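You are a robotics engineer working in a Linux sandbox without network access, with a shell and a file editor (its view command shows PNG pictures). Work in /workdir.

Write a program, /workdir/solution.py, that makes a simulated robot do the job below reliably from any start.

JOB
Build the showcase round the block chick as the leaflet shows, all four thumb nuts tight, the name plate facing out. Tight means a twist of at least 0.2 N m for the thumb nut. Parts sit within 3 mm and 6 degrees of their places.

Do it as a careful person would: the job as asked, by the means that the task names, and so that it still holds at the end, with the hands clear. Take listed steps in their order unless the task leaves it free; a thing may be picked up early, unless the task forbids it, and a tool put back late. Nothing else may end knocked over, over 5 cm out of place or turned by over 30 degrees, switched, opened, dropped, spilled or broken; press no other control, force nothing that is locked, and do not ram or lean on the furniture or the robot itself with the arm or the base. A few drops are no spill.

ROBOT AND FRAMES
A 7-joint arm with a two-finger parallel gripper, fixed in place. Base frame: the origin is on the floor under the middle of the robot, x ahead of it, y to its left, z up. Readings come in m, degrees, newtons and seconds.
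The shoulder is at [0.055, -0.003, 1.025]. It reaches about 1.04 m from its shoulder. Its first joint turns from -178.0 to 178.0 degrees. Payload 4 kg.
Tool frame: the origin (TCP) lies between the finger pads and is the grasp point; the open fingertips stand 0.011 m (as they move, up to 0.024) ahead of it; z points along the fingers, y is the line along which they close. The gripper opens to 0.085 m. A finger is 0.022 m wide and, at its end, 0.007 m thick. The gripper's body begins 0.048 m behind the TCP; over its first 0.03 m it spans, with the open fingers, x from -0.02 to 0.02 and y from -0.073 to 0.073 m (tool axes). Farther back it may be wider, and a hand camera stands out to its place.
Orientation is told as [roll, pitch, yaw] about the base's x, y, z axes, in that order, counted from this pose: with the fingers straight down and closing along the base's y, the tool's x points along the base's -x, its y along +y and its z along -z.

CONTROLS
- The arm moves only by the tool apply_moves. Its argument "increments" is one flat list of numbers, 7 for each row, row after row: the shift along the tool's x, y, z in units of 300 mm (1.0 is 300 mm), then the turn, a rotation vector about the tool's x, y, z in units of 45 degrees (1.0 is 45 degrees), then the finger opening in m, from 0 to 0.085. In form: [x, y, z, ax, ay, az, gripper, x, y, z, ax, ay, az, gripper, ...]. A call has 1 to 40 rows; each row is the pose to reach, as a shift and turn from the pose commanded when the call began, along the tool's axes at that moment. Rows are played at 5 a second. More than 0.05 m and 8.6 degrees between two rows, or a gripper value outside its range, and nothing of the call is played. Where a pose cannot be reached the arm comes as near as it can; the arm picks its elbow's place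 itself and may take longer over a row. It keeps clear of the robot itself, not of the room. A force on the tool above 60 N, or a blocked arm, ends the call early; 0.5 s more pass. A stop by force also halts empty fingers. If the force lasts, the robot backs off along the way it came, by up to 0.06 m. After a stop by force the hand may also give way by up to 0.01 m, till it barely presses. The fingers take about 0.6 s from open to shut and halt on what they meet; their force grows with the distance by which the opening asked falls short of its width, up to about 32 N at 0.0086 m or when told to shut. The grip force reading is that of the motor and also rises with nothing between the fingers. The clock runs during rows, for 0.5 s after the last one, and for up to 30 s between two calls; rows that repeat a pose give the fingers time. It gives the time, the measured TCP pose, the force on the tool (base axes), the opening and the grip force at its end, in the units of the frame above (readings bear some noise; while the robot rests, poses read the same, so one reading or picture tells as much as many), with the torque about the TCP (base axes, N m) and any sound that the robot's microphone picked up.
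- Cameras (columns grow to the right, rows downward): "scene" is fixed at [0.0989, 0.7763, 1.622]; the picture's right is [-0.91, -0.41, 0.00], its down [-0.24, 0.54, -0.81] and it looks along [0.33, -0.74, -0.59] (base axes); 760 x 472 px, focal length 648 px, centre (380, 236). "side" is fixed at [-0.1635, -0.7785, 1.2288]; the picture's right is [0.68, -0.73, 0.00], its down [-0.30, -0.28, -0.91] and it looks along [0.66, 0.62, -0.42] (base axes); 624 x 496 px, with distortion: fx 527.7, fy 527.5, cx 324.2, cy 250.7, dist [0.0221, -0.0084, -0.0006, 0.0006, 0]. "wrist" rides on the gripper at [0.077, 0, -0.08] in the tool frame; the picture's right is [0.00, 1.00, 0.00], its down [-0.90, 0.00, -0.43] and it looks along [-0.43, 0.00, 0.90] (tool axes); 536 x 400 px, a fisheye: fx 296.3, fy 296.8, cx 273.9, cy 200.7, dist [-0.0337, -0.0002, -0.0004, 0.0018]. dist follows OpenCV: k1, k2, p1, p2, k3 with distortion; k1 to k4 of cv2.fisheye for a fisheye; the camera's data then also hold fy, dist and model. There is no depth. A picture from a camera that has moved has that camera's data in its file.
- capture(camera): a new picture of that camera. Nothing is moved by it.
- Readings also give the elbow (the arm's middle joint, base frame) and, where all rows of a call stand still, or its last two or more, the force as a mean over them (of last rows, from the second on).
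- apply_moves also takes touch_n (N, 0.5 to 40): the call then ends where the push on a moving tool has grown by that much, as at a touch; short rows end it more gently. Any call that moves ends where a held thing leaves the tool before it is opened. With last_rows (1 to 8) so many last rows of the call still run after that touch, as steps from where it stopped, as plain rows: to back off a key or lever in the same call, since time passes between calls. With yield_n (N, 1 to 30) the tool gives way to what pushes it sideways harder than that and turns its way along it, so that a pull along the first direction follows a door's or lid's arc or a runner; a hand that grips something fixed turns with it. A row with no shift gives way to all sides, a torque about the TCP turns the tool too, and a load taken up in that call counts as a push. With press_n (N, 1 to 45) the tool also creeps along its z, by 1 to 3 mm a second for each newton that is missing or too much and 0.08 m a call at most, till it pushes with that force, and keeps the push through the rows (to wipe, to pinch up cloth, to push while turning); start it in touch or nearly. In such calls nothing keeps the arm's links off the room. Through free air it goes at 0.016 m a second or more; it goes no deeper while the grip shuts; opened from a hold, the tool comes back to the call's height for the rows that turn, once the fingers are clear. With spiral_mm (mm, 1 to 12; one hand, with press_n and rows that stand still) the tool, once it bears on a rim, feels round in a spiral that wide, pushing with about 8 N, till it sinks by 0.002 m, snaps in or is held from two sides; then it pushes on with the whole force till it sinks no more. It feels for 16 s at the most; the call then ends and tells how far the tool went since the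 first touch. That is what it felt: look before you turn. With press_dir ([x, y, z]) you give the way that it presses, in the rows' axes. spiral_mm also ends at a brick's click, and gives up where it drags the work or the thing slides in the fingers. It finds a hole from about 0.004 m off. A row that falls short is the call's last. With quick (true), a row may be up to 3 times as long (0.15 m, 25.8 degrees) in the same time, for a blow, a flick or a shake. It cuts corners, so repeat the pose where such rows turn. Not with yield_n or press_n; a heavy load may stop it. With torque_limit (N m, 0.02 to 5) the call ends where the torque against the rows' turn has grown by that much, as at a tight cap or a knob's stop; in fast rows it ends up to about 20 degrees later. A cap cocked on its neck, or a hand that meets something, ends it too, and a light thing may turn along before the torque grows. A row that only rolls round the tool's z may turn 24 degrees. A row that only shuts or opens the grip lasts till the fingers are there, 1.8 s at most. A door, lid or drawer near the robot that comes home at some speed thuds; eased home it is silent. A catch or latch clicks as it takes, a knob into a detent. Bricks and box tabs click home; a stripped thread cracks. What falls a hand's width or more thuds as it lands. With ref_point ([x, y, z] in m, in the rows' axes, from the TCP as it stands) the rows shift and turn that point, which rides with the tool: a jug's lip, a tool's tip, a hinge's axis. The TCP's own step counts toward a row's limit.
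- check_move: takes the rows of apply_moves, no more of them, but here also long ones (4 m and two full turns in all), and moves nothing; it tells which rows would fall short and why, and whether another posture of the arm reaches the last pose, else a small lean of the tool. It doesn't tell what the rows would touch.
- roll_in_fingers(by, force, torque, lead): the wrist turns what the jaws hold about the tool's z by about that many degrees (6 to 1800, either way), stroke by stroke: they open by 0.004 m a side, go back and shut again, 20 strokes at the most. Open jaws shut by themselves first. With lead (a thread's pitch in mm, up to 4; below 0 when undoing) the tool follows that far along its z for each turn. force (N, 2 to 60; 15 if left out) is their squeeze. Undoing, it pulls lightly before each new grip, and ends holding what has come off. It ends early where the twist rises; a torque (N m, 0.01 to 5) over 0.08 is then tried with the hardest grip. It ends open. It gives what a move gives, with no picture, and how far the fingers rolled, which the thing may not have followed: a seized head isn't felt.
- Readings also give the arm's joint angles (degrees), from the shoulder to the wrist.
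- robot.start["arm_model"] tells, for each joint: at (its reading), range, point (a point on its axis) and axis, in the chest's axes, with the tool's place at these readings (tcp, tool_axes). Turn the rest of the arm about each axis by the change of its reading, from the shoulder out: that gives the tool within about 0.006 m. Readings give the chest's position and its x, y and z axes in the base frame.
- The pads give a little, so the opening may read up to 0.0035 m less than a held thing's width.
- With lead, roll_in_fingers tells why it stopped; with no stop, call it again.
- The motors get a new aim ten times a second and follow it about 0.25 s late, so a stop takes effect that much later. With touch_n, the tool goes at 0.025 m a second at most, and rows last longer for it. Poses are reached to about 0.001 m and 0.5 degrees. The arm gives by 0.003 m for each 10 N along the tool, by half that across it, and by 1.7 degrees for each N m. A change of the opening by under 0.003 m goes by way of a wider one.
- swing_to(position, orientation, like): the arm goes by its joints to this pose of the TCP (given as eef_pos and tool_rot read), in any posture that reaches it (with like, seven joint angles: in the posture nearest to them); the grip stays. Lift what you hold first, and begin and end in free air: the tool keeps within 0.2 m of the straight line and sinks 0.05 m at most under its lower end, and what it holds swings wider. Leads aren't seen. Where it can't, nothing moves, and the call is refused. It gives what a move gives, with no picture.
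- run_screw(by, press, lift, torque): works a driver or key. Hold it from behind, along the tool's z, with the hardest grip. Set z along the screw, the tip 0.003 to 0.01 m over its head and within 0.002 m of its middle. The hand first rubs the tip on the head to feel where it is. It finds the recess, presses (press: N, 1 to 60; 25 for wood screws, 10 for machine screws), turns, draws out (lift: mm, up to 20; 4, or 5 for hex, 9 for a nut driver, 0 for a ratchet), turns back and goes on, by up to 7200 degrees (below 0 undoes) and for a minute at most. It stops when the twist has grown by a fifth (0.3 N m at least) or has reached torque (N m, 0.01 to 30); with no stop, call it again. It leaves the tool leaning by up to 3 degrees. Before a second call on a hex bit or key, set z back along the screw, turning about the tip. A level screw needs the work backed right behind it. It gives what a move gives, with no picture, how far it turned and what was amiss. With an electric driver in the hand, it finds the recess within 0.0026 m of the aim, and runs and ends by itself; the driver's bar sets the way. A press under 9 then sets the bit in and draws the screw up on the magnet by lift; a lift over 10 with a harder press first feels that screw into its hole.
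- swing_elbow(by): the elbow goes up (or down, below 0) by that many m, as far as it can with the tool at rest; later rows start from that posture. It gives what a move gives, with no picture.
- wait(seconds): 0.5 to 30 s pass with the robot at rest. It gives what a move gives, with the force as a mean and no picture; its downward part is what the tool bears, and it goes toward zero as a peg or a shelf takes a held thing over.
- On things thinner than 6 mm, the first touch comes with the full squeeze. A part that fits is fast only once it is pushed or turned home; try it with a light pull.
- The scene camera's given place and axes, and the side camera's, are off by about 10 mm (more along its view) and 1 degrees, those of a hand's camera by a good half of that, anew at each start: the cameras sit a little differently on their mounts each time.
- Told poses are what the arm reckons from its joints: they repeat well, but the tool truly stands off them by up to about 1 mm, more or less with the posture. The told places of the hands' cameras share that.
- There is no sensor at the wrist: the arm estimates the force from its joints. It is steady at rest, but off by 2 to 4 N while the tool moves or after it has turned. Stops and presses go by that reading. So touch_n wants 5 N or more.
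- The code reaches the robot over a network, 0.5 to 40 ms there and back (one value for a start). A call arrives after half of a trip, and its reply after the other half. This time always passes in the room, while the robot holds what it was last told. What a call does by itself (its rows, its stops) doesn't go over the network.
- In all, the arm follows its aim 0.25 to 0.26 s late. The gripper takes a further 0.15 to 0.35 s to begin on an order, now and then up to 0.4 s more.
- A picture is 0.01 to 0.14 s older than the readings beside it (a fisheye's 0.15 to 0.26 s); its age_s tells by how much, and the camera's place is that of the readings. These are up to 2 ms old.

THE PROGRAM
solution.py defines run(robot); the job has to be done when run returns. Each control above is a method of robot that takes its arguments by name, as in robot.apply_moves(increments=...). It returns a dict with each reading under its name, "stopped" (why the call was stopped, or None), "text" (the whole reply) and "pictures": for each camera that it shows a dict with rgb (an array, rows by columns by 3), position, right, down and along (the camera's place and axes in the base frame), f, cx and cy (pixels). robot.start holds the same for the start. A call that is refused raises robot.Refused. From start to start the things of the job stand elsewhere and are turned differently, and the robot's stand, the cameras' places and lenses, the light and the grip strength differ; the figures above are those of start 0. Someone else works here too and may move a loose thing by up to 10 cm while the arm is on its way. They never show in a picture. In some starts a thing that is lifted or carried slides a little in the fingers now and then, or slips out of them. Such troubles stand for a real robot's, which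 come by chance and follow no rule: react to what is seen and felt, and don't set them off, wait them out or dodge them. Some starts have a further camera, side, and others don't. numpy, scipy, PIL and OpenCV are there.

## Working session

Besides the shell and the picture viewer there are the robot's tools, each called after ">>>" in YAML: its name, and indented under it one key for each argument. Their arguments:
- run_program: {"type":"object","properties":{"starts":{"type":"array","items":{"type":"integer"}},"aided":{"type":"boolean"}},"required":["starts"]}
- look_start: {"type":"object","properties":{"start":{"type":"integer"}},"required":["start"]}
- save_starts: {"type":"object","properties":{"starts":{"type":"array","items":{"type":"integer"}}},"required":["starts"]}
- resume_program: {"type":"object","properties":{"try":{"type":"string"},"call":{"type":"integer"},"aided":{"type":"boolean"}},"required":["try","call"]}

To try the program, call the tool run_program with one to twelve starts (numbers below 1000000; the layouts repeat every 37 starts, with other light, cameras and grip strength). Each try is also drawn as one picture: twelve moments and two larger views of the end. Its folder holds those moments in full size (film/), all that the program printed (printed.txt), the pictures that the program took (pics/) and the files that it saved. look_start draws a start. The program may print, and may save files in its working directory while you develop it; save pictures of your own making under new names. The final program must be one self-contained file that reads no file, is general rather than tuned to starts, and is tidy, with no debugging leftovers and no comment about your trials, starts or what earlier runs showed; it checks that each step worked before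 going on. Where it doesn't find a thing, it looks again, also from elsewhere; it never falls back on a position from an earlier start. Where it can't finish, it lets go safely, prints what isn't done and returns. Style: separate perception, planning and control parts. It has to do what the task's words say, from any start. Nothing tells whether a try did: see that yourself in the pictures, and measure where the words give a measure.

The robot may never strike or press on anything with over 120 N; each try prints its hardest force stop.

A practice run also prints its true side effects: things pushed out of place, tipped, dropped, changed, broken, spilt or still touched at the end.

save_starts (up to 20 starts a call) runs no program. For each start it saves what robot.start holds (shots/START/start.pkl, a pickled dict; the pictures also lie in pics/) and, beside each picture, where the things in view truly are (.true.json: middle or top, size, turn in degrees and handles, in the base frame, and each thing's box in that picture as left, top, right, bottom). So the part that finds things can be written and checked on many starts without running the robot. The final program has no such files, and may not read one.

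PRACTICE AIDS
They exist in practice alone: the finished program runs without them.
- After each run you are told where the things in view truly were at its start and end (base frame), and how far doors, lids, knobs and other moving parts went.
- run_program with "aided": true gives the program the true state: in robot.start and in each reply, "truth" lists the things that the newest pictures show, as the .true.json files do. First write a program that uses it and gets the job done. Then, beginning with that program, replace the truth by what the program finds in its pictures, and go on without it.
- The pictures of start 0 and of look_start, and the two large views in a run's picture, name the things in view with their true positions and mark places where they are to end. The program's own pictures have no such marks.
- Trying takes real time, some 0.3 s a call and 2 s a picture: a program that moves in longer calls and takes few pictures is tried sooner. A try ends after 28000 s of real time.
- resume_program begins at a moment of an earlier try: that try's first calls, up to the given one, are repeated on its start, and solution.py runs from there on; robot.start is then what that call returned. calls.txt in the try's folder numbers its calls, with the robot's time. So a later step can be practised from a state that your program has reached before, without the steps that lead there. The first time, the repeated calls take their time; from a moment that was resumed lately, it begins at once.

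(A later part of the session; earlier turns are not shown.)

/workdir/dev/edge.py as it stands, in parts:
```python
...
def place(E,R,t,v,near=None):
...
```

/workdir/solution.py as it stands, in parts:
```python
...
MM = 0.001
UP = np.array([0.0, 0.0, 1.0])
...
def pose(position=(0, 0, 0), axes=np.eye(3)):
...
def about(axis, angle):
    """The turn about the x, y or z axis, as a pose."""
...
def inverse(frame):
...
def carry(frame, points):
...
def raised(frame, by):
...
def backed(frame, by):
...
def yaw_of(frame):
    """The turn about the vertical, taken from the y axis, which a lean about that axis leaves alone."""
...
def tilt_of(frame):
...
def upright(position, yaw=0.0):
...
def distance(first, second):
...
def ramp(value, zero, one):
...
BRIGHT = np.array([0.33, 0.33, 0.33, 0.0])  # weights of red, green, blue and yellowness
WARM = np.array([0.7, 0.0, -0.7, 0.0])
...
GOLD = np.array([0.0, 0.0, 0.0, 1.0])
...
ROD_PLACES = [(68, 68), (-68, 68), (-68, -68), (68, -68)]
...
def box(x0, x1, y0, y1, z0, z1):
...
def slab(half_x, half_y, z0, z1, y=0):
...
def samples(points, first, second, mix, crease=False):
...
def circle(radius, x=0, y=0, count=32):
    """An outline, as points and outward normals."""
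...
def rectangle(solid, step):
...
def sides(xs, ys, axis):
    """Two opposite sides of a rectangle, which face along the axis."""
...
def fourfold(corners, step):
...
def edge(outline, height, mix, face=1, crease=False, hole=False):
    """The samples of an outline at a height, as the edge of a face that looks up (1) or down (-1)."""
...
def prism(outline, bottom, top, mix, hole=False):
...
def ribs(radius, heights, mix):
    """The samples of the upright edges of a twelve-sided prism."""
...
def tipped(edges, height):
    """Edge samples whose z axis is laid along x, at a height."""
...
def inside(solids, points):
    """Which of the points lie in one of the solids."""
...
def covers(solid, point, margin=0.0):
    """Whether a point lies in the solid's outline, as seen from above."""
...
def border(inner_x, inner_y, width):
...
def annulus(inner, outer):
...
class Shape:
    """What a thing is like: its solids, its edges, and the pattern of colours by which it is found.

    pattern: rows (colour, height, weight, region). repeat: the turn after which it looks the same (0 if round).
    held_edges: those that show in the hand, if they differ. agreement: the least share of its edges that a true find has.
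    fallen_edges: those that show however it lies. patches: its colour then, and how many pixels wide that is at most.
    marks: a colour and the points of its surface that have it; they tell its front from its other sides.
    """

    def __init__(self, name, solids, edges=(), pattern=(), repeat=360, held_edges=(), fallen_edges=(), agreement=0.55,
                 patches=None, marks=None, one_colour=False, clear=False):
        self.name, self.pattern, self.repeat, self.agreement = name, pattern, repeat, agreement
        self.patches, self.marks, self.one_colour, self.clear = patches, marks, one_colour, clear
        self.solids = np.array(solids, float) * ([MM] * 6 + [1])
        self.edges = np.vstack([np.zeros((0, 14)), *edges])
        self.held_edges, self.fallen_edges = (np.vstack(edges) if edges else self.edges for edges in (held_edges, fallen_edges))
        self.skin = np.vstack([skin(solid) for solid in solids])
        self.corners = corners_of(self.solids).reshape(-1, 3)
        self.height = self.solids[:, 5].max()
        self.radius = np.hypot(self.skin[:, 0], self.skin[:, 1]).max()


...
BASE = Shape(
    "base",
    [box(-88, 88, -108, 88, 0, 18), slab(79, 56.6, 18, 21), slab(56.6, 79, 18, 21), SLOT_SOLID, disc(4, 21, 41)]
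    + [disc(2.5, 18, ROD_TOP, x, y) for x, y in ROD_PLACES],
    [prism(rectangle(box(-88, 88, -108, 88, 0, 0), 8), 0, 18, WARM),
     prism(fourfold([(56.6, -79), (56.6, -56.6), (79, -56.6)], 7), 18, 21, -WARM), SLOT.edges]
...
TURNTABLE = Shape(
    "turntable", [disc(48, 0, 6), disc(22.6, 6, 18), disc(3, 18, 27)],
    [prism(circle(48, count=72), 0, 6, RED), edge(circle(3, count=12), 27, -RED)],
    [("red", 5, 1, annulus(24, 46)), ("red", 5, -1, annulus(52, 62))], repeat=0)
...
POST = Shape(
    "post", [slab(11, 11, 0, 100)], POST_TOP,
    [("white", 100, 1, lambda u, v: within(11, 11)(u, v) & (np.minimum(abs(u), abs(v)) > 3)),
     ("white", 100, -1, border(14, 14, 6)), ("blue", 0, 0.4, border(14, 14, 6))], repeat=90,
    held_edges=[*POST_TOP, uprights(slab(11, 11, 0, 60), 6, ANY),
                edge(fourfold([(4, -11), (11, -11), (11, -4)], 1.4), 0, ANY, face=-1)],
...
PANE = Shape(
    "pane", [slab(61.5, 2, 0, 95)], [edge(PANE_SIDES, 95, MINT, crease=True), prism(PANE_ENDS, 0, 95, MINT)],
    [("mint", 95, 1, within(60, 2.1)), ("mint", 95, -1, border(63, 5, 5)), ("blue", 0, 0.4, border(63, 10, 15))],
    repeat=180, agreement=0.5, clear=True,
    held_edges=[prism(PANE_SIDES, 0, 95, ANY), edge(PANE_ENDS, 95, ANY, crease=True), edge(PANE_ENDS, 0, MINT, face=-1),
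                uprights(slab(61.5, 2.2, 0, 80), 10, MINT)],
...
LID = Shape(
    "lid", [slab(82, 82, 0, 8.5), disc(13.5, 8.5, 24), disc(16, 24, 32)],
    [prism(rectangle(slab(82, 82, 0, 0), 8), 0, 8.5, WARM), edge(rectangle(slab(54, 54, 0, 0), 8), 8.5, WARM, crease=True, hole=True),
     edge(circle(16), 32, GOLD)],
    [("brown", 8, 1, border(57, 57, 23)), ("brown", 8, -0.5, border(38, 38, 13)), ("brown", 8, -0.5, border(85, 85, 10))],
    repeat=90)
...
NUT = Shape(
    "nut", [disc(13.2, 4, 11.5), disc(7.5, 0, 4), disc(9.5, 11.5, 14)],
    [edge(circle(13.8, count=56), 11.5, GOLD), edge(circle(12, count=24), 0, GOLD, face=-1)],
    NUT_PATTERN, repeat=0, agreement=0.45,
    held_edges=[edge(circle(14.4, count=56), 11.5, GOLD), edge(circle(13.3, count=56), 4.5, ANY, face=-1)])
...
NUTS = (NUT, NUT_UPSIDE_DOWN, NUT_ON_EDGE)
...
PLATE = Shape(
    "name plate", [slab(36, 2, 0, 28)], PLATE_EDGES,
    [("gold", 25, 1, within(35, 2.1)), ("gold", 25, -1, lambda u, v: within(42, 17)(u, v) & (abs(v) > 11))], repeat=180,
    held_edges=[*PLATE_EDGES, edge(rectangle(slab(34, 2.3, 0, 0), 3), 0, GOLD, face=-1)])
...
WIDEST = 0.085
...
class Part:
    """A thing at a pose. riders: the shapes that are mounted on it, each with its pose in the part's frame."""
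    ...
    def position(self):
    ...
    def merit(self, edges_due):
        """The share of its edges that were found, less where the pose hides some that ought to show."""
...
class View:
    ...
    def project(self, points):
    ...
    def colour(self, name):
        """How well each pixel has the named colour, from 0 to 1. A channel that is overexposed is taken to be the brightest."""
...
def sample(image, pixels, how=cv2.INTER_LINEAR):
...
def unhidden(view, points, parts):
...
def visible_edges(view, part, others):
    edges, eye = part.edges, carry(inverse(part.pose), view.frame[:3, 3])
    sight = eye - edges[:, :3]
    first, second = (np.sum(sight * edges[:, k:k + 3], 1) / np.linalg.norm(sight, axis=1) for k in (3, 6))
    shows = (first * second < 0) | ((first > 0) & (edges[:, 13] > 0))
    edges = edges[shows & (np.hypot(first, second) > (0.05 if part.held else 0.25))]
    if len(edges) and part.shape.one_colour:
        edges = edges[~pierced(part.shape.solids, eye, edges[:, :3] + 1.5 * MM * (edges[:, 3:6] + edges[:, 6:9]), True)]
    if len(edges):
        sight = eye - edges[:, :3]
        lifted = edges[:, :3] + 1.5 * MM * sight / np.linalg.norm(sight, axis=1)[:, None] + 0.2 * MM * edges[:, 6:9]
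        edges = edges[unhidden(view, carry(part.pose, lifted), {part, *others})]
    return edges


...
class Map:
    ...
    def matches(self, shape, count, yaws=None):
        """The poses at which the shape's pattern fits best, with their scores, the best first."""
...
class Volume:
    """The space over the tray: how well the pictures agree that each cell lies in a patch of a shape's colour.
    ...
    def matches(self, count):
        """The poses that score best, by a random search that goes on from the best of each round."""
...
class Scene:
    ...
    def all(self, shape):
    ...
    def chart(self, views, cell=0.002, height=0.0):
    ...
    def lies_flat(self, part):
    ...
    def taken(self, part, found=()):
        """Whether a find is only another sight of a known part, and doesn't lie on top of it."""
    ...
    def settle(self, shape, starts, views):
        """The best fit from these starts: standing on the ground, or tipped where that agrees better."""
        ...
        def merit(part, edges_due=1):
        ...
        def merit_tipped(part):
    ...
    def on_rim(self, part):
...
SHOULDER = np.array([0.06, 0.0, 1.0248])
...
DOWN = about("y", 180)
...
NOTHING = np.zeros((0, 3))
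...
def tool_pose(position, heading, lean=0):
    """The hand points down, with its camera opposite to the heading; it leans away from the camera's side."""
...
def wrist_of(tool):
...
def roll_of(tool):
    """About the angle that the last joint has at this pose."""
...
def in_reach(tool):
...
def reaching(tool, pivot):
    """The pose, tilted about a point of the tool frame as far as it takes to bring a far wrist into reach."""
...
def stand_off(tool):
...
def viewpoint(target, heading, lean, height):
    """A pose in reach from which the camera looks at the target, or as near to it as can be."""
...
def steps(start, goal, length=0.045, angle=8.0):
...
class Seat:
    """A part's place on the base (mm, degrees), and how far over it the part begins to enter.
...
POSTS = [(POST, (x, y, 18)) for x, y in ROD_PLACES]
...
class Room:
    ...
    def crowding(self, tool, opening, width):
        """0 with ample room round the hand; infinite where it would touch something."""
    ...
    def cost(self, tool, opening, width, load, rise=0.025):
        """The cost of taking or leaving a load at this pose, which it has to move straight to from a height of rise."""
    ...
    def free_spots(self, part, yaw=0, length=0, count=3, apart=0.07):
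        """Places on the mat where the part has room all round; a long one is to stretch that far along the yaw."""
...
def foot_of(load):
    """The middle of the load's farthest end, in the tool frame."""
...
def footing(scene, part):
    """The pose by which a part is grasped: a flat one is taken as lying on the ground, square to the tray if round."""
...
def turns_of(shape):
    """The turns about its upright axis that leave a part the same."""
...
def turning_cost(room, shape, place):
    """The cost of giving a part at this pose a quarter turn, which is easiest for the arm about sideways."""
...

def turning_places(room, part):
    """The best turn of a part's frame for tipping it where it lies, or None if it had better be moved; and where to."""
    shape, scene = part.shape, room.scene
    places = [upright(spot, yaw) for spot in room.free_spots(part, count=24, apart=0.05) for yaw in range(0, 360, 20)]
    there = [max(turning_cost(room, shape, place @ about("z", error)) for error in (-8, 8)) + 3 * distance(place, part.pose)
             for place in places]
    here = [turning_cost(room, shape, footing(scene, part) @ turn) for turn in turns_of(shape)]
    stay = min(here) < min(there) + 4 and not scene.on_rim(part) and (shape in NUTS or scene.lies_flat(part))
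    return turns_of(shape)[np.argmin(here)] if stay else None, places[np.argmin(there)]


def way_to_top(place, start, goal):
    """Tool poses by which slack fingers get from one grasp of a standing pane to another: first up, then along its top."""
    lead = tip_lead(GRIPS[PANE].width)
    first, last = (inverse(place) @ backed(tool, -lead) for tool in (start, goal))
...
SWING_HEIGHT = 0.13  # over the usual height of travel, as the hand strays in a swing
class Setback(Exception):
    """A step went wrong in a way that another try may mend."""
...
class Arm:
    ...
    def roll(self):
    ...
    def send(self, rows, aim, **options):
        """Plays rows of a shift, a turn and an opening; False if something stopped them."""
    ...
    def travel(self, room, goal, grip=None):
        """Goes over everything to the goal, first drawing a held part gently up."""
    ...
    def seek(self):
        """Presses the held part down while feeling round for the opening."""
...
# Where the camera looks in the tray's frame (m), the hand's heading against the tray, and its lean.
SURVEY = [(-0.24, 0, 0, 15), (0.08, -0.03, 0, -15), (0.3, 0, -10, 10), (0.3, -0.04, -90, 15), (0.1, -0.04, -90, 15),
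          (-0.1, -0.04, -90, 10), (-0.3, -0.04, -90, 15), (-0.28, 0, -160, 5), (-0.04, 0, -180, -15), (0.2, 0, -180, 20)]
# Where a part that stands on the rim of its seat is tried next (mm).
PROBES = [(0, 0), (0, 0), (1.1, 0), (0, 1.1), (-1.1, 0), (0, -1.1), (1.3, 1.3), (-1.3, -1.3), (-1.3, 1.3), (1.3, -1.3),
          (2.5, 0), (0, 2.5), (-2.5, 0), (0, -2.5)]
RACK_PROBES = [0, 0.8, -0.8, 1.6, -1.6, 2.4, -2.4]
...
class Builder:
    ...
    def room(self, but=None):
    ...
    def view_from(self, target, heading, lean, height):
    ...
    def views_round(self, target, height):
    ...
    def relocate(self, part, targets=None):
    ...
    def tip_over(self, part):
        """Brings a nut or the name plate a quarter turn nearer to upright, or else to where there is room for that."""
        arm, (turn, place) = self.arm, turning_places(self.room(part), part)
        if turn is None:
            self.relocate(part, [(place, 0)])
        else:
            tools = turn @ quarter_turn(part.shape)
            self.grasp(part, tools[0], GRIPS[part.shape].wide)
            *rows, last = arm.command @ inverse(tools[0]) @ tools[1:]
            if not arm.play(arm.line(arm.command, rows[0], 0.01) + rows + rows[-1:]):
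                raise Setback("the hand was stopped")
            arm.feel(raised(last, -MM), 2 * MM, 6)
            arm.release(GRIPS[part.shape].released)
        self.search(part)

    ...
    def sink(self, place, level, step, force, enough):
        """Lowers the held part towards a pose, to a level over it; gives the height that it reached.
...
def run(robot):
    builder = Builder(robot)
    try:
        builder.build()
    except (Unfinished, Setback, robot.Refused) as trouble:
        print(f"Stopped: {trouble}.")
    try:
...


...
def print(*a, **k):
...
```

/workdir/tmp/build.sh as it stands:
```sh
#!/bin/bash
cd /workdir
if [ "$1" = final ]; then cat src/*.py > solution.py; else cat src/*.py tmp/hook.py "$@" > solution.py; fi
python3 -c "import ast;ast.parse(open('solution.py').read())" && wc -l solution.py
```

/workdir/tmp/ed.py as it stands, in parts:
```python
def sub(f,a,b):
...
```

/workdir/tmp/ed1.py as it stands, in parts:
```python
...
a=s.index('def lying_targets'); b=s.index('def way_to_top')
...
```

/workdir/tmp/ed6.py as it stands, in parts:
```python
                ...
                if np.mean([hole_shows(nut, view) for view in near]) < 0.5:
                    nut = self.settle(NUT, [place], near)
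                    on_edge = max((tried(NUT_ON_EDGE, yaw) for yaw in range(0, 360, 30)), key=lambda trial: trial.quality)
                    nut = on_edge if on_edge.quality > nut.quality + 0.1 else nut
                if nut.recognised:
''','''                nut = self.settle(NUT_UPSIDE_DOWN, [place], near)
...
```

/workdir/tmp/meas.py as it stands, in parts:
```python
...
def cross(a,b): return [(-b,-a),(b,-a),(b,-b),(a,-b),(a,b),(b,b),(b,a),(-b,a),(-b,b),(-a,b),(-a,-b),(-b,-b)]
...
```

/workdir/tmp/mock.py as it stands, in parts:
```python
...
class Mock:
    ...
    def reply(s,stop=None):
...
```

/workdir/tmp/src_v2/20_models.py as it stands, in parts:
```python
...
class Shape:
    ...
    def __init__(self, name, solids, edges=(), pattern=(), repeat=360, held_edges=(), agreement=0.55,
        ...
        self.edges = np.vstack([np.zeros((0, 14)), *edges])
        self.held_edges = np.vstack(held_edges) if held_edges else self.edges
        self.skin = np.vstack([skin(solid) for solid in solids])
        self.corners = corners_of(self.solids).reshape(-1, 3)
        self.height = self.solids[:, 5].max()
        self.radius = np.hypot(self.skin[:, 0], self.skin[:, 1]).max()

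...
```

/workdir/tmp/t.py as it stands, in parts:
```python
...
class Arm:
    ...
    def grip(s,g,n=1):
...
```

```bash
cd /workdir && cp -r src tmp/src_v10 && cat tmp/ed.py && awk 'length>120' src/*.py | wc -l; awk 'length>120 {print FILENAME":"FNR": "$0}' src/*.py | sed 's/^src\///; s/_[a-z]*.py//'; grep -h -A1 -i "warn" runs/03[01]_*/printed.txt | sort | uniq -c | head
```

```text
def sub(f,a,b):
    f='/workdir/src/'+[x for x in __import__('os').listdir('/workdir/src') if x.startswith(f)][0]
    s=open(f).read(); assert s.count(a)==1,(f,a,s.count(a)); open(f,'w').write(s.replace(a,b))
68
20:90:     return np.vstack([samples(radius * normals[::2] + z * UP, np.roll(normals, 1, 0)[::2], normals[1::2], mix) for z in heights])
20:149:     held_edges: those that show in the hand, if they differ. agreement: the least share of its edges that a true find has.
20:160:         self.held_edges, self.fallen_edges = (np.vstack(edges) if edges else self.edges for edges in (held_edges, fallen_edges))
20:194:     [edge(circle(21, count=48), 10, BRIGHT, crease=True), edge(circle(5.1, count=16), 10, BRIGHT, crease=True, hole=True)],
20:214: POST_TOP = [edge(fourfold([(3.7, -10.2), (10.2, -10.2), (10.2, -3.7), (5.8, -3.7), (5.8, 3.7)], 2), 100, BRIGHT, crease=True),
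20:216: POST_RAILS = [np.vstack(rows) for rows in zip(sides((-9, -6, 6, 9), (-11, 11), (0, 1)), sides((-11, 11), (-9, -6, 6, 9), (1, 0)))]
20:238: PANE_RIM = Shape("rim", [slab(64, 4.5, z - 3, z + 3) for z in (0, 95)] + [box(x - 3, x + 3, -4.5, 4.5, 0, 95) for x in (-61, 61)])
20:242:     [prism(rectangle(slab(82, 82, 0, 0), 8), 0, 8.5, WARM), edge(rectangle(slab(54, 54, 0, 0), 8), 8.5, WARM, crease=True, hole=True),
20:244:     [("brown", 8, 1, border(57, 57, 23)), ("brown", 8, -0.5, border(38, 38, 13)), ("brown", 8, -0.5, border(85, 85, 10))],
20:260:     [tipped(edges, 14) for edges in (prism(circle(12.2, count=48), -4.75, 5, GOLD), edge(circle(6.5), -8.25, GOLD, face=-1),
20:299:         (-14, 14, inner + 2, pad + 31, root - 58, tip - 38), (-20, 20, inner + 2, max(pad + 31, 64), -98, min(tip - 56, -40)),
20:300:         (-20, 20, 0, 45, -330, -48), (-38, 38, 0, 42, -330, -98), (-54, 0, 0, 24, -330, -80), (60, 104, 0, 22, -330, -78),
30:30:         self.home, self.pinches = place, []  # where it last stood, and the tool poses that were tried on it after a fall
30:115:         """How well each pixel has the named colour, from 0 to 1. A channel that is overexposed is taken to be the brightest."""
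30:118:             red, green, blue = cv2.split(cv2.GaussianBlur(rgb + clipped * (rgb.max(2, keepdims=True) - rgb), (0, 0), 0.6))
30:131:                 "green": lambda: ramp(abs(redness + 0.095), 0.078, 0.05) * ramp(yellowness, -0.03, -0.005) * ramp(total, 250, 330),
30:174:     views = [view for view in views if distance(view.frame, place) < 0.42 and unhidden(view, place[None, :3, 3], parts)[0]]
30:230:     values = np.concatenate([sample(view.colour(colour), view.project(points))[unhidden(view, points, [part])] for view in views])
30:283:                 row[:, 6 * p:6 * p + 6] = np.hstack([slopes @ axes, np.cross(points - parts[p].position, slopes) @ axes])
30:364:             patches, free = cv2.morphologyEx(view.colour(colour), cv2.MORPH_TOPHAT, np.ones((width, width))), view.free.copy()
30:383:         return np.sum(weights * contrast, 1) / np.sqrt(weights.sum(1) + 1) * ramp(lowest, -0.01, 0) * ramp(lowest, 0.07, 0.04)
35:23:         return [self.tray, *self.holders, *(member for other in self.parts if other is not part for member in other.members)]
35:41:         tops = [thing.position[2] + solid[5] for base in self.all(BASE) for thing in base.members for solid in thing.shape.solids
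35:104:             if any(covers(solid, middle, 5 * MM) and (underside < solid[5] - 5 * MM or other.shape not in (BASE, LID, TURNTABLE))
35:123:         views = [view for view in views if shape.radius > 0.07 or unhidden(view, (starts[0] @ middle)[None, :3, 3], [])[0]] or views
35:133:         tips = [np.eye(4)] + [about(axis, sign * (30 if shape.radius < 0.04 else 10)) for axis in "xy" for sign in (-1, 1)]
35:142:         return tipped if (tilt_of(tipped.pose) > 5 or not flat.recognised) and merit_tipped(tipped) > merit(flat) + 0.04 else flat
35:188:                     nut, other = self.settle(NUT, [place], near), max(map(on_edge, range(0, 360, 30)), key=lambda trial: trial.quality)
35:221:             tips = [about("z", turn) @ about("x", 22) @ about("z", spin - turn) for turn in range(0, 360, 45) for spin in (0, 45)]
35:222:             tops = [place for _, place in self.chart(views).matches(shape, 8) if shape is POST and not self.taken(Part(shape, place))]
35:224:             starts += Volume(views, self.tray.pose, shape, [each for part in self.parts for each in part.members]).matches(6)
35:289:     """Whether the side of the name plate that is taken for its front has the title at the top; if not, its pose is corrected."""
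40:16: PAD = np.array([(x, 0, z) for x in np.arange(-10.5, 11) for z in np.arange(-35.5, 0)]) * MM  # each square mm, from the tip
40:148:     (PANE, [Seat((*np.add(ROD_PLACES[k], ROD_PLACES[k - 1]) / 2, 22), 96, [POSTS[k], POSTS[k - 1]], 90 * (k + 1)) for k in range(4)]),
40:171:             self.patches[cell] = self.points[np.linalg.norm(self.points[:, :2] - np.multiply(cell, 0.04), axis=1) < 0.21]
40:192:         return 4 * (ramp(fingers, 7 * MM, MM) ** 2 + ramp(body, 16 * MM, 2 * MM) ** 2 + (max(0, intrusion + 0.01) / 0.03) ** 2)
40:232:             if len(chosen) < count and room[k] > 0.01 and all(np.linalg.norm(spots[k] - spot) > apart for spot in chosen):
40:278:                 cost += max(room.crowding(raised(tool, beside_lid), grip.width, grip.width) for beside_lid in (0.07, 0.08))
40:309:     Gives the price, the tool's pose in the part's frame before and after the part has come round to the pads, and the opening.
40:322:     area = min(np.sum(inside(shape.solids, carry(after, PAD + (0, side * (grip.width / 2 - 0.7 * MM), lead)))) for side in (-1, 1))
40:328:     """The cheapest way found to take a fallen part to one of the targets, with a lean of at most steepest; None if there is none.
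40:344:         yield from (0.3 * everything.crowding(raised(stand_off(tool), rise), opening, opening) for rise in (0, 0.03, 0.06))
40:372:     yaw, lying = yaw_of(room.scene.tray.pose), pose(POST.solids[0, 1] * UP) @ about("y", 90) @ pose(-POST.height / 2 * UP)
40:373:     return [(upright(spot, yaw + turn) @ lying, 0) for spot in room.free_spots(post, yaw, POST.height) for turn in (0, 180)]
40:397:     there = [max(turning_cost(room, shape, place @ about("z", error)) for error in (-8, 8)) + 3 * distance(place, part.pose)
40:405:     """Tool poses by which slack fingers get from one grasp of a standing pane to another: first up, then along its top."""
40:434:             span = max(np.linalg.norm(wrist_of(tool_pose(carry(place, np.array([x, y, 165]) * MM), 0))) for x, y in ROD_PLACES)
50:31:         self.tool = pose(reply["eef_pos"], Rotation.from_euler("xyz", reply["tool_rot"], degrees=True).as_matrix()) @ DOWN
50:52:         increments = [float(value) for shift, turn, grip in rows for value in (*np.divide(shift, 0.3), *np.divide(turn, 45), grip)]
50:59:             poses = [place for start, goal in zip([self.command, *poses], poses) for place in steps(start, goal, 0.049, 8.5)]
50:62:             rows = [(carry(inverse(self.command), place[:3, 3]), turn, self.grip) for place, turn in zip(poses[:count], turns)]
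50:102:         start, over = (reaching(raised(room.over(tool, self.load), SWING_HEIGHT), foot_of(self.load)) for tool in (self.tool, goal))
50:121:         return self.send(rows if sink or regrip else rows[1:], backed(self.command, -sink) @ about("z", angle), **options)
50:133:         self.send([((0, 0, 0), (0, 0, 0), self.grip)] * 2, None, press_n=9, spiral_mm=3, press_dir=(-self.command[2, :3]).tolist())
60:7:           (-0.1, -0.04, -90, 10), (-0.3, -0.04, -90, 15), (-0.28, 0, -160, 5), (-0.04, 0, -180, -15), (0.2, 0, -180, 20)]
60:49:             arm.travel(room, room.over(viewpoint(target, heading, lean, height), arm.load), None if arm.part else WIDEST)
60:54:         return (self.view_from(target, heading + turn * angle, lean, height) for angle, lean in ((0, 20), (45, -5), (90, 10)))
60:58:         stations = [(carry(tray, (u + shift, v + shift, 0)), yaw_of(tray) + heading, lean, 0.31) for u, v, heading, lean in SURVEY]
60:80:         views = list(self.views_round(np.array([*part.position[:2], scene.tray.position[2]]), 0.33 if part.riders else 0.27))
60:109:         """Takes the hand to just short of a grasp, and gives a picture from there that shows the part as it is known."""
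60:169:         """Stands the held pane on the mat, where slack fingers keep it upright, and takes it anew by the middle of its top."""
60:245:         """Takes the part for its seat. A fallen one is first stood up, a small one that lies awkwardly moved to a free spot."""
60:317:         elif self.sink(place, -2 * MM, 2 * MM, 6 if part.shape in (NUT, LID) else 8, min(2 * MM, home)) > home and part.shape is PLATE:
60:348:         """Spins the nut down its rod with a light grip, in long strokes, and tightens it; False if it doesn't get tight."""
60:372:         """Twists the nut till several strokes have met enough torque. They are short, as the reading drifts in long ones."""
60:390:         """Tries an action on a part till it works. After a setback it sets down what it can, and looks for what is lost."""
60:429:         costs = [room.cost(base.pose @ grasp, 0.03, grip.width, NOTHING) + abs(roll_of(base.pose @ grasp) - arm.roll) / 300
60:470:             for seat in sorted(seats, key=lambda seat: -np.linalg.norm(carry(self.scene.base.pose, seat.local[:3, 3]) - SHOULDER)):
```

```bash
cd /workdir && cat > tmp/ed8.py <<'EOF'
import glob
R = {}
def L(f, n, text, count=1): R.setdefault(f, []).append((n, count, text.strip("\n").split("\n")))

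L("20", 90, '''
    faces = np.roll(normals, 1, 0)[::2], normals[1::2]
    return np.vstack([samples(radius * normals[::2] + z * UP, *faces, mix) for z in heights])
''')
L("20", 148, '''
    pattern: rows (colour, height, weight, region).
    repeat: the turn after which it looks the same (0 if round).
    held_edges, fallen_edges: those that show in the hand, and those that show however it lies, if they differ.
    agreement: the least share of its edges that a true find has.
    patches: its colour when it has fallen, and how many pixels wide that is at most.
''', 3)
L("20", 160, '''
        self.held_edges = np.vstack(held_edges) if held_edges else self.edges
        self.fallen_edges = np.vstack(fallen_edges) if fallen_edges else self.edges
''')
L("20", 194, '''
    [edge(circle(21, count=48), 10, BRIGHT, crease=True),
     edge(circle(5.1, count=16), 10, BRIGHT, crease=True, hole=True)],
    [("white", 10, 1, annulus(7, 19)), ("white", 10, -1, annulus(24, 30)), ("blue", 0, 0.3, annulus(24, 30))], repeat=0)
''', 2)
L("20", 214, '''
POST_PROFILE = fourfold([(3.7, -10.2), (10.2, -10.2), (10.2, -3.7), (5.8, -3.7), (5.8, 3.7)], 2)
POST_TOP = [edge(POST_PROFILE, 100, BRIGHT, crease=True),
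''')
L("20", 216, '''
POST_RAILS = [np.vstack(rows) for rows in zip(sides((-9, -6, 6, 9), (-11, 11), (0, 1)),
                                              sides((-11, 11), (-9, -6, 6, 9), (1, 0)))]
''')
L("20", 238, '''
PANE_RIM = Shape(
    "rim", [slab(64, 4.5, z - 3, z + 3) for z in (0, 95)] + [box(x - 3, x + 3, -4.5, 4.5, 0, 95) for x in (-61, 61)])
''')
L("20", 242, '''
    [prism(rectangle(slab(82, 82, 0, 0), 8), 0, 8.5, WARM),
     edge(rectangle(slab(54, 54, 0, 0), 8), 8.5, WARM, crease=True, hole=True), edge(circle(16), 32, GOLD)],
    [("brown", 8, 1, border(57, 57, 23)), ("brown", 8, -0.5, border(38, 38, 13)),
     ("brown", 8, -0.5, border(85, 85, 10))], repeat=90)
''', 4)
L("20", 260, '''
    [tipped(prism(circle(12.2, count=48), -4.75, 5, GOLD), 14), tipped(edge(circle(6.5), -8.25, GOLD, face=-1), 14),
     tipped(ribs(12.4, (-3, -1, 1, 3), GOLD), 14)],
''', 2)
L("20", 299, '''
        (-14, 14, inner + 2, pad + 31, root - 58, tip - 38),
        (-20, 20, inner + 2, max(pad + 31, 64), -98, min(tip - 56, -40)),
        (-20, 20, 0, 45, -330, -48), (-38, 38, 0, 42, -330, -98), (-54, 0, 0, 24, -330, -80),
        (60, 104, 0, 22, -330, -78), (0, 60, 0, 22, -330, -98), (-42, 92, 0, 46, -330, -133)]) * MM
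''', 3)

L("30", 30, '''
        self.home = place  # where it last stood
        self.pinches = []  # the tool poses that were tried on it after a fall
''')
L("30", 115, '''
        """How well each pixel has the named colour, from 0 to 1. An overexposed channel counts as the brightest."""
''')
L("30", 118, '''
            restored = rgb + clipped * (rgb.max(2, keepdims=True) - rgb)
            red, green, blue = cv2.split(cv2.GaussianBlur(restored, (0, 0), 0.6))
''')
L("30", 131, '''
                "green": lambda: ramp(abs(redness + 0.095), 0.078, 0.05)
                * ramp(yellowness, -0.03, -0.005) * ramp(total, 250, 330),
''')
L("30", 174, '''
    views = [view for view in views if distance(view.frame, place) < 0.42 and shows(view, place, parts)]
''')
L("30", 172, '''
def shows(view, place, parts=()):
    return unhidden(view, place[None, :3, 3], parts)[0]


def near_views(views, place, parts=()):
''')
L("30", 230, '''
    values = np.concatenate([sample(view.colour(colour), view.project(points))[unhidden(view, points, [part])]
                             for view in views])
''')
L("30", 283, '''
                levers = points - parts[p].position
                row[:, 6 * p:6 * p + 6] = np.hstack([slopes @ axes, np.cross(levers, slopes) @ axes])
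''')
L("30", 364, '''
            patches = cv2.morphologyEx(view.colour(colour), cv2.MORPH_TOPHAT, np.ones((width, width)))
            free = view.free.copy()
''')
L("30", 383, '''
        rests = ramp(lowest, -0.01, 0) * ramp(lowest, 0.07, 0.04)
        return np.sum(weights * contrast, 1) / np.sqrt(weights.sum(1) + 1) * rests
''')

L("35", 23, '''
        others = [member for other in self.parts if other is not part for member in other.members]
        return [self.tray, *self.holders, *others]
''')
L("35", 41, '''
        tops = [thing.position[2] + solid[5]
                for base in self.all(BASE) for thing in base.members for solid in thing.shape.solids
''')
L("35", 104, '''
            can_bear = other.shape in (BASE, LID, TURNTABLE)
            if any(covers(solid, middle, 5 * MM) and (underside < solid[5] - 5 * MM or not can_bear)
''')
L("35", 123, '''
        views = [view for view in views if shape.radius > 0.07 or shows(view, starts[0] @ middle)] or views
''')
L("35", 133, '''
        angle = 30 if shape.radius < 0.04 else 10
        tips = [np.eye(4)] + [about(axis, sign * angle) for axis in "xy" for sign in (-1, 1)]
''')
L("35", 142, '''
        plausible = tilt_of(tipped.pose) > 5 or not flat.recognised
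        return tipped if plausible and merit_tipped(tipped) > merit(flat) + 0.04 else flat
''')
L("35", 188, '''
                    nut = self.settle(NUT, [place], near)
                    other = max(map(on_edge, range(0, 360, 30)), key=lambda trial: trial.quality)
''')
L("35", 221, '''
            tips = [about("z", turn) @ about("x", 22) @ about("z", spin - turn)
                    for turn in range(0, 360, 45) for spin in (0, 45)]
            tops = [place for _, place in self.chart(views).matches(shape, 8)
                    if shape is POST and not self.taken(Part(shape, place))]
''', 2)
L("35", 224, '''
            known = [member for part in self.parts for member in part.members]
            starts += Volume(views, self.tray.pose, shape, known).matches(6)
''')
L("35", 289, '''
    """Whether the name plate's supposed front has the title at the top; if not, its pose is corrected."""
''')

L("40", 16, '''
# Each square millimetre of a finger's pad, from its tip.
PAD = np.array([(x, 0, z) for x in np.arange(-10.5, 11) for z in np.arange(-35.5, 0)]) * MM
''')
L("40", 148, '''
    (PANE, [Seat((*np.add(ROD_PLACES[k], ROD_PLACES[k - 1]) / 2, 22), 96, [POSTS[k], POSTS[k - 1]], 90 * (k + 1))
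            for k in range(4)]),
''')
L("40", 171, '''
            gaps = np.linalg.norm(self.points[:, :2] - np.multiply(cell, 0.04), axis=1)
            self.patches[cell] = self.points[gaps < 0.21]
''')
L("40", 192, '''
        by_leaflet = max(0, intrusion + 0.01) / 0.03
        return 4 * (ramp(fingers, 7 * MM, MM) ** 2 + ramp(body, 16 * MM, 2 * MM) ** 2 + by_leaflet ** 2)
''')
L("40", 232, '''
            alone = all(np.linalg.norm(spots[k] - spot) > apart for spot in chosen)
            if len(chosen) < count and room[k] > 0.01 and alone and in_reach(tool_pose(spots[k] + 0.03 * UP, 0)):
                chosen.append(spots[k])
''', 2)
L("40", 278, '''
                beside_lid = [raised(tool, height) for height in (0.07, 0.08)]
                cost += max(room.crowding(each, grip.width, grip.width) for each in beside_lid)
''')
L("40", 309, '''
    Gives the price, the grasps before and after the part has come round to the pads, and the opening.
''')
L("40", 322, '''
    pads = [carry(after, PAD + (0, side * (grip.width / 2 - 0.7 * MM), lead)) for side in (-1, 1)]
    area = min(np.sum(inside(shape.solids, pad)) for pad in pads)
''')
L("40", 328, '''
    """The cheapest way found to take a fallen part to one of the targets, leaning by steepest at most, or None.
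''')
L("40", 344, '''
        for rise in (0, 0.03, 0.06):
            yield 0.3 * everything.crowding(raised(stand_off(tool), rise), opening, opening)
''')
L("40", 372, '''
    lying = pose(POST.solids[0, 1] * UP) @ about("y", 90) @ pose(-POST.height / 2 * UP)
    yaw = yaw_of(room.scene.tray.pose)
    spots = room.free_spots(post, yaw, POST.height)
    return [(upright(spot, yaw + turn) @ lying, 0) for spot in spots for turn in (0, 180)]
''', 2)
L("40", 393, '''
def turning_places(room, part):
    """How to tip a part over: the best turn of its frame, if it can stay where it lies, and where else it can go."""
    shape, scene = part.shape, room.scene
    spots = room.free_spots(part, count=24, apart=0.05)
    places = [upright(spot, yaw) for spot in spots for yaw in range(0, 360, 20)]
    there = [max(turning_cost(room, shape, place @ about("z", error)) for error in (-8, 8))
             + 3 * distance(place, part.pose) for place in places]
    here = [turning_cost(room, shape, footing(scene, part) @ turn) for turn in turns_of(shape)]
    least = min(there, default=np.inf)
    stay = min(here) < least + 4 and not scene.on_rim(part) and (shape in NUTS or scene.lies_flat(part))
    targets = [(places[np.argmin(there)], 0)] if least < np.inf else []
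    return turns_of(shape)[np.argmin(here)] if stay else None, targets
''', 9)
L("40", 405, '''
    """Tool poses by which slack fingers get from one grasp of a standing pane to another: up, then along its top."""
''')
L("40", 434, '''
            rods = carry(place, np.array([(x, y, 165) for x, y in ROD_PLACES]) * MM)
            span = max(np.linalg.norm(wrist_of(tool_pose(rod, 0))) for rod in rods)
''')

L("50", 31, '''
        turn = Rotation.from_euler("xyz", reply["tool_rot"], degrees=True)
        self.tool = pose(reply["eef_pos"], turn.as_matrix()) @ DOWN
''')
L("50", 52, '''
        increments = [float(value) for shift, turn, grip in rows
                      for value in (*np.divide(shift, 0.3), *np.divide(turn, 45), grip)]
''')
L("50", 59, '''
            legs = zip([self.command, *poses], poses)
            poses = [place for start, goal in legs for place in steps(start, goal, 0.049, 8.5)]
''')
L("50", 62, '''
            shifts = [carry(inverse(self.command), place[:3, 3]) for place in poses[:count]]
            rows = [(shift, turn, self.grip) for shift, turn in zip(shifts, turns)]
''')
L("50", 102, '''
        start, over = (reaching(raised(room.over(tool, self.load), SWING_HEIGHT), foot_of(self.load))
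                       for tool in (self.tool, goal))
''')
L("50", 121, '''
        aim = backed(self.command, -sink) @ about("z", angle)
        return self.send(rows if sink or regrip else rows[1:], aim, **options)
''')
L("50", 133, '''
        down = (-self.command[2, :3]).tolist()
        self.send([((0, 0, 0), (0, 0, 0), self.grip)] * 2, None, press_n=9, spiral_mm=3, press_dir=down)
''')

L("60", 6, '''
SURVEY = [(-0.24, 0, 0, 15), (0.08, -0.03, 0, -15), (0.3, 0, -10, 10),
          (0.3, -0.04, -90, 15), (0.1, -0.04, -90, 15), (-0.1, -0.04, -90, 10), (-0.3, -0.04, -90, 15),
          (-0.28, 0, -160, 5), (-0.04, 0, -180, -15), (0.2, 0, -180, 20)]
''', 2)
L("60", 49, '''
            tool = room.over(viewpoint(target, heading, lean, height), arm.load)
            arm.travel(room, tool, None if arm.part else WIDEST)
''')
L("60", 54, '''
        for angle, lean in ((0, 20), (45, -5), (90, 10)):
            yield self.view_from(target, heading + turn * angle, lean, height)
''')
L("60", 58, '''
        stations = [(carry(tray, (u + shift, v + shift, 0)), yaw_of(tray) + heading, lean, 0.31)
                    for u, v, heading, lean in SURVEY]
''')
L("60", 80, '''
        on_mat = np.array([*last_seen[:2], scene.tray.position[2]])
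        views = list(self.views_round(on_mat, 0.33 if part.riders else 0.27))
''')
L("60", 109, '''
        """Takes the hand to just short of a grasp, and gives a picture from there that shows the part as expected."""
''')
L("60", 169, '''
        """Stands the held pane on the mat between slack fingers, and takes it anew by the middle of its top."""
''')
L("60", 245, '''
        """Takes the part for its seat. A fallen one is first stood up, a small one that lies awkwardly is moved."""
''')
L("60", 317, '''
        else:
            height = self.sink(place, -2 * MM, 2 * MM, 6 if part.shape in (NUT, LID) else 8, min(2 * MM, home))
            if height > home and part.shape is PLATE:
                arm.seek()
''', 2)
L("60", 348, '''
        """Spins the nut down its rod with a light grip, and tightens it; False if it doesn't get tight."""
''')
L("60", 372, '''
        """Twists the nut till several strokes have met enough torque; short ones, in which the reading holds steady."""
''')
L("60", 390, '''
        """Tries an action on a part till it works. After a setback it sets down its load and seeks what is lost."""
''')
L("60", 429, '''
        tools = [base.pose @ grasp for grasp in grasps]
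        costs = [room.cost(tool, 0.03, grip.width, NOTHING) + abs(roll_of(tool) - arm.roll) / 300 for tool in tools]
''', 2)
L("60", 470, '''
            base = self.scene.base.pose
            for seat in sorted(seats, key=lambda seat: -np.linalg.norm(carry(base, seat.local[:3, 3]) - SHOULDER)):
''')

for f, edits in R.items():
    path = glob.glob(f"/workdir/src/{f}*")[0]; lines = open(path).read().split("\n")
    for n, count, new in sorted(edits, reverse=True): lines[n - 1:n - 1 + count] = new
    open(path, "w").write("\n".join(lines))

exec(open('/workdir/tmp/ed.py').read())
sub("30", '''    shows = (first * second < 0) | ((first > 0) & (edges[:, 13] > 0))
    edges = edges[shows & (''', '''    outlined = (first * second < 0) | ((first > 0) & (edges[:, 13] > 0))
    edges = edges[outlined & (''')
sub("60", '''        arm, (turn, place) = self.arm, turning_places(self.room(part), part)
        if turn is None:
            self.relocate(part, [(place, 0)])
''', '''        arm, (turn, targets) = self.arm, turning_places(self.room(part), part)
        if turn is None and not targets:
            raise Setback("there is no room to tip it over")
        if turn is None:
            self.relocate(part, targets)
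''')
sub("60", '''    except (Unfinished, Setback, robot.Refused) as trouble:
        print(f"Stopped''', '''    except Exception as trouble:  # whatever stops the job, the hand has to let go safely
        print(f"Stopped''')
EOF
python3 tmp/ed8.py && awk 'length>120 {print FILENAME":"FNR": "$0}' src/*.py; diff -U1 -r tmp/src_v10 src | grep -v '^diff\|^---\|^+++' | cut -c1-125 | grep -v '^+' | head -330 | grep '^-' | wc -l; tmp/build.sh final && python3 -c "
import ast,re,collections
s=open('solution.py').read(); t=ast.parse(s)
names=collections.Counter(re.findall(r'[A-Za-z_][A-Za-z_0-9]*',s))
for n in ast.walk(t):
    if isinstance(n,(ast.FunctionDef,ast.ClassDef)) and names[n.name]<2: print('unused',n.name)
    if isinstance(n,ast.Name) and isinstance(n.ctx,ast.Store) and names[n.id]<2: print('unused',n.id)
for f in ast.walk(t):
    if isinstance(f,ast.FunctionDef):
        st={n.id for n in ast.walk(f) if isinstance(n,ast.Name) and isinstance(n.ctx,ast.Store)}|{a.arg for a in f.args.args}
        ld={n.id for n in ast.walk(f) if isinstance(n,ast.Name) and isinstance(n.ctx,ast.Load)}
        if st-ld-{'_','self'}: print(f.name,st-ld)
exec(s); print('ok')"
```

```text
88
2325 solution.py
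unused run
ok
```

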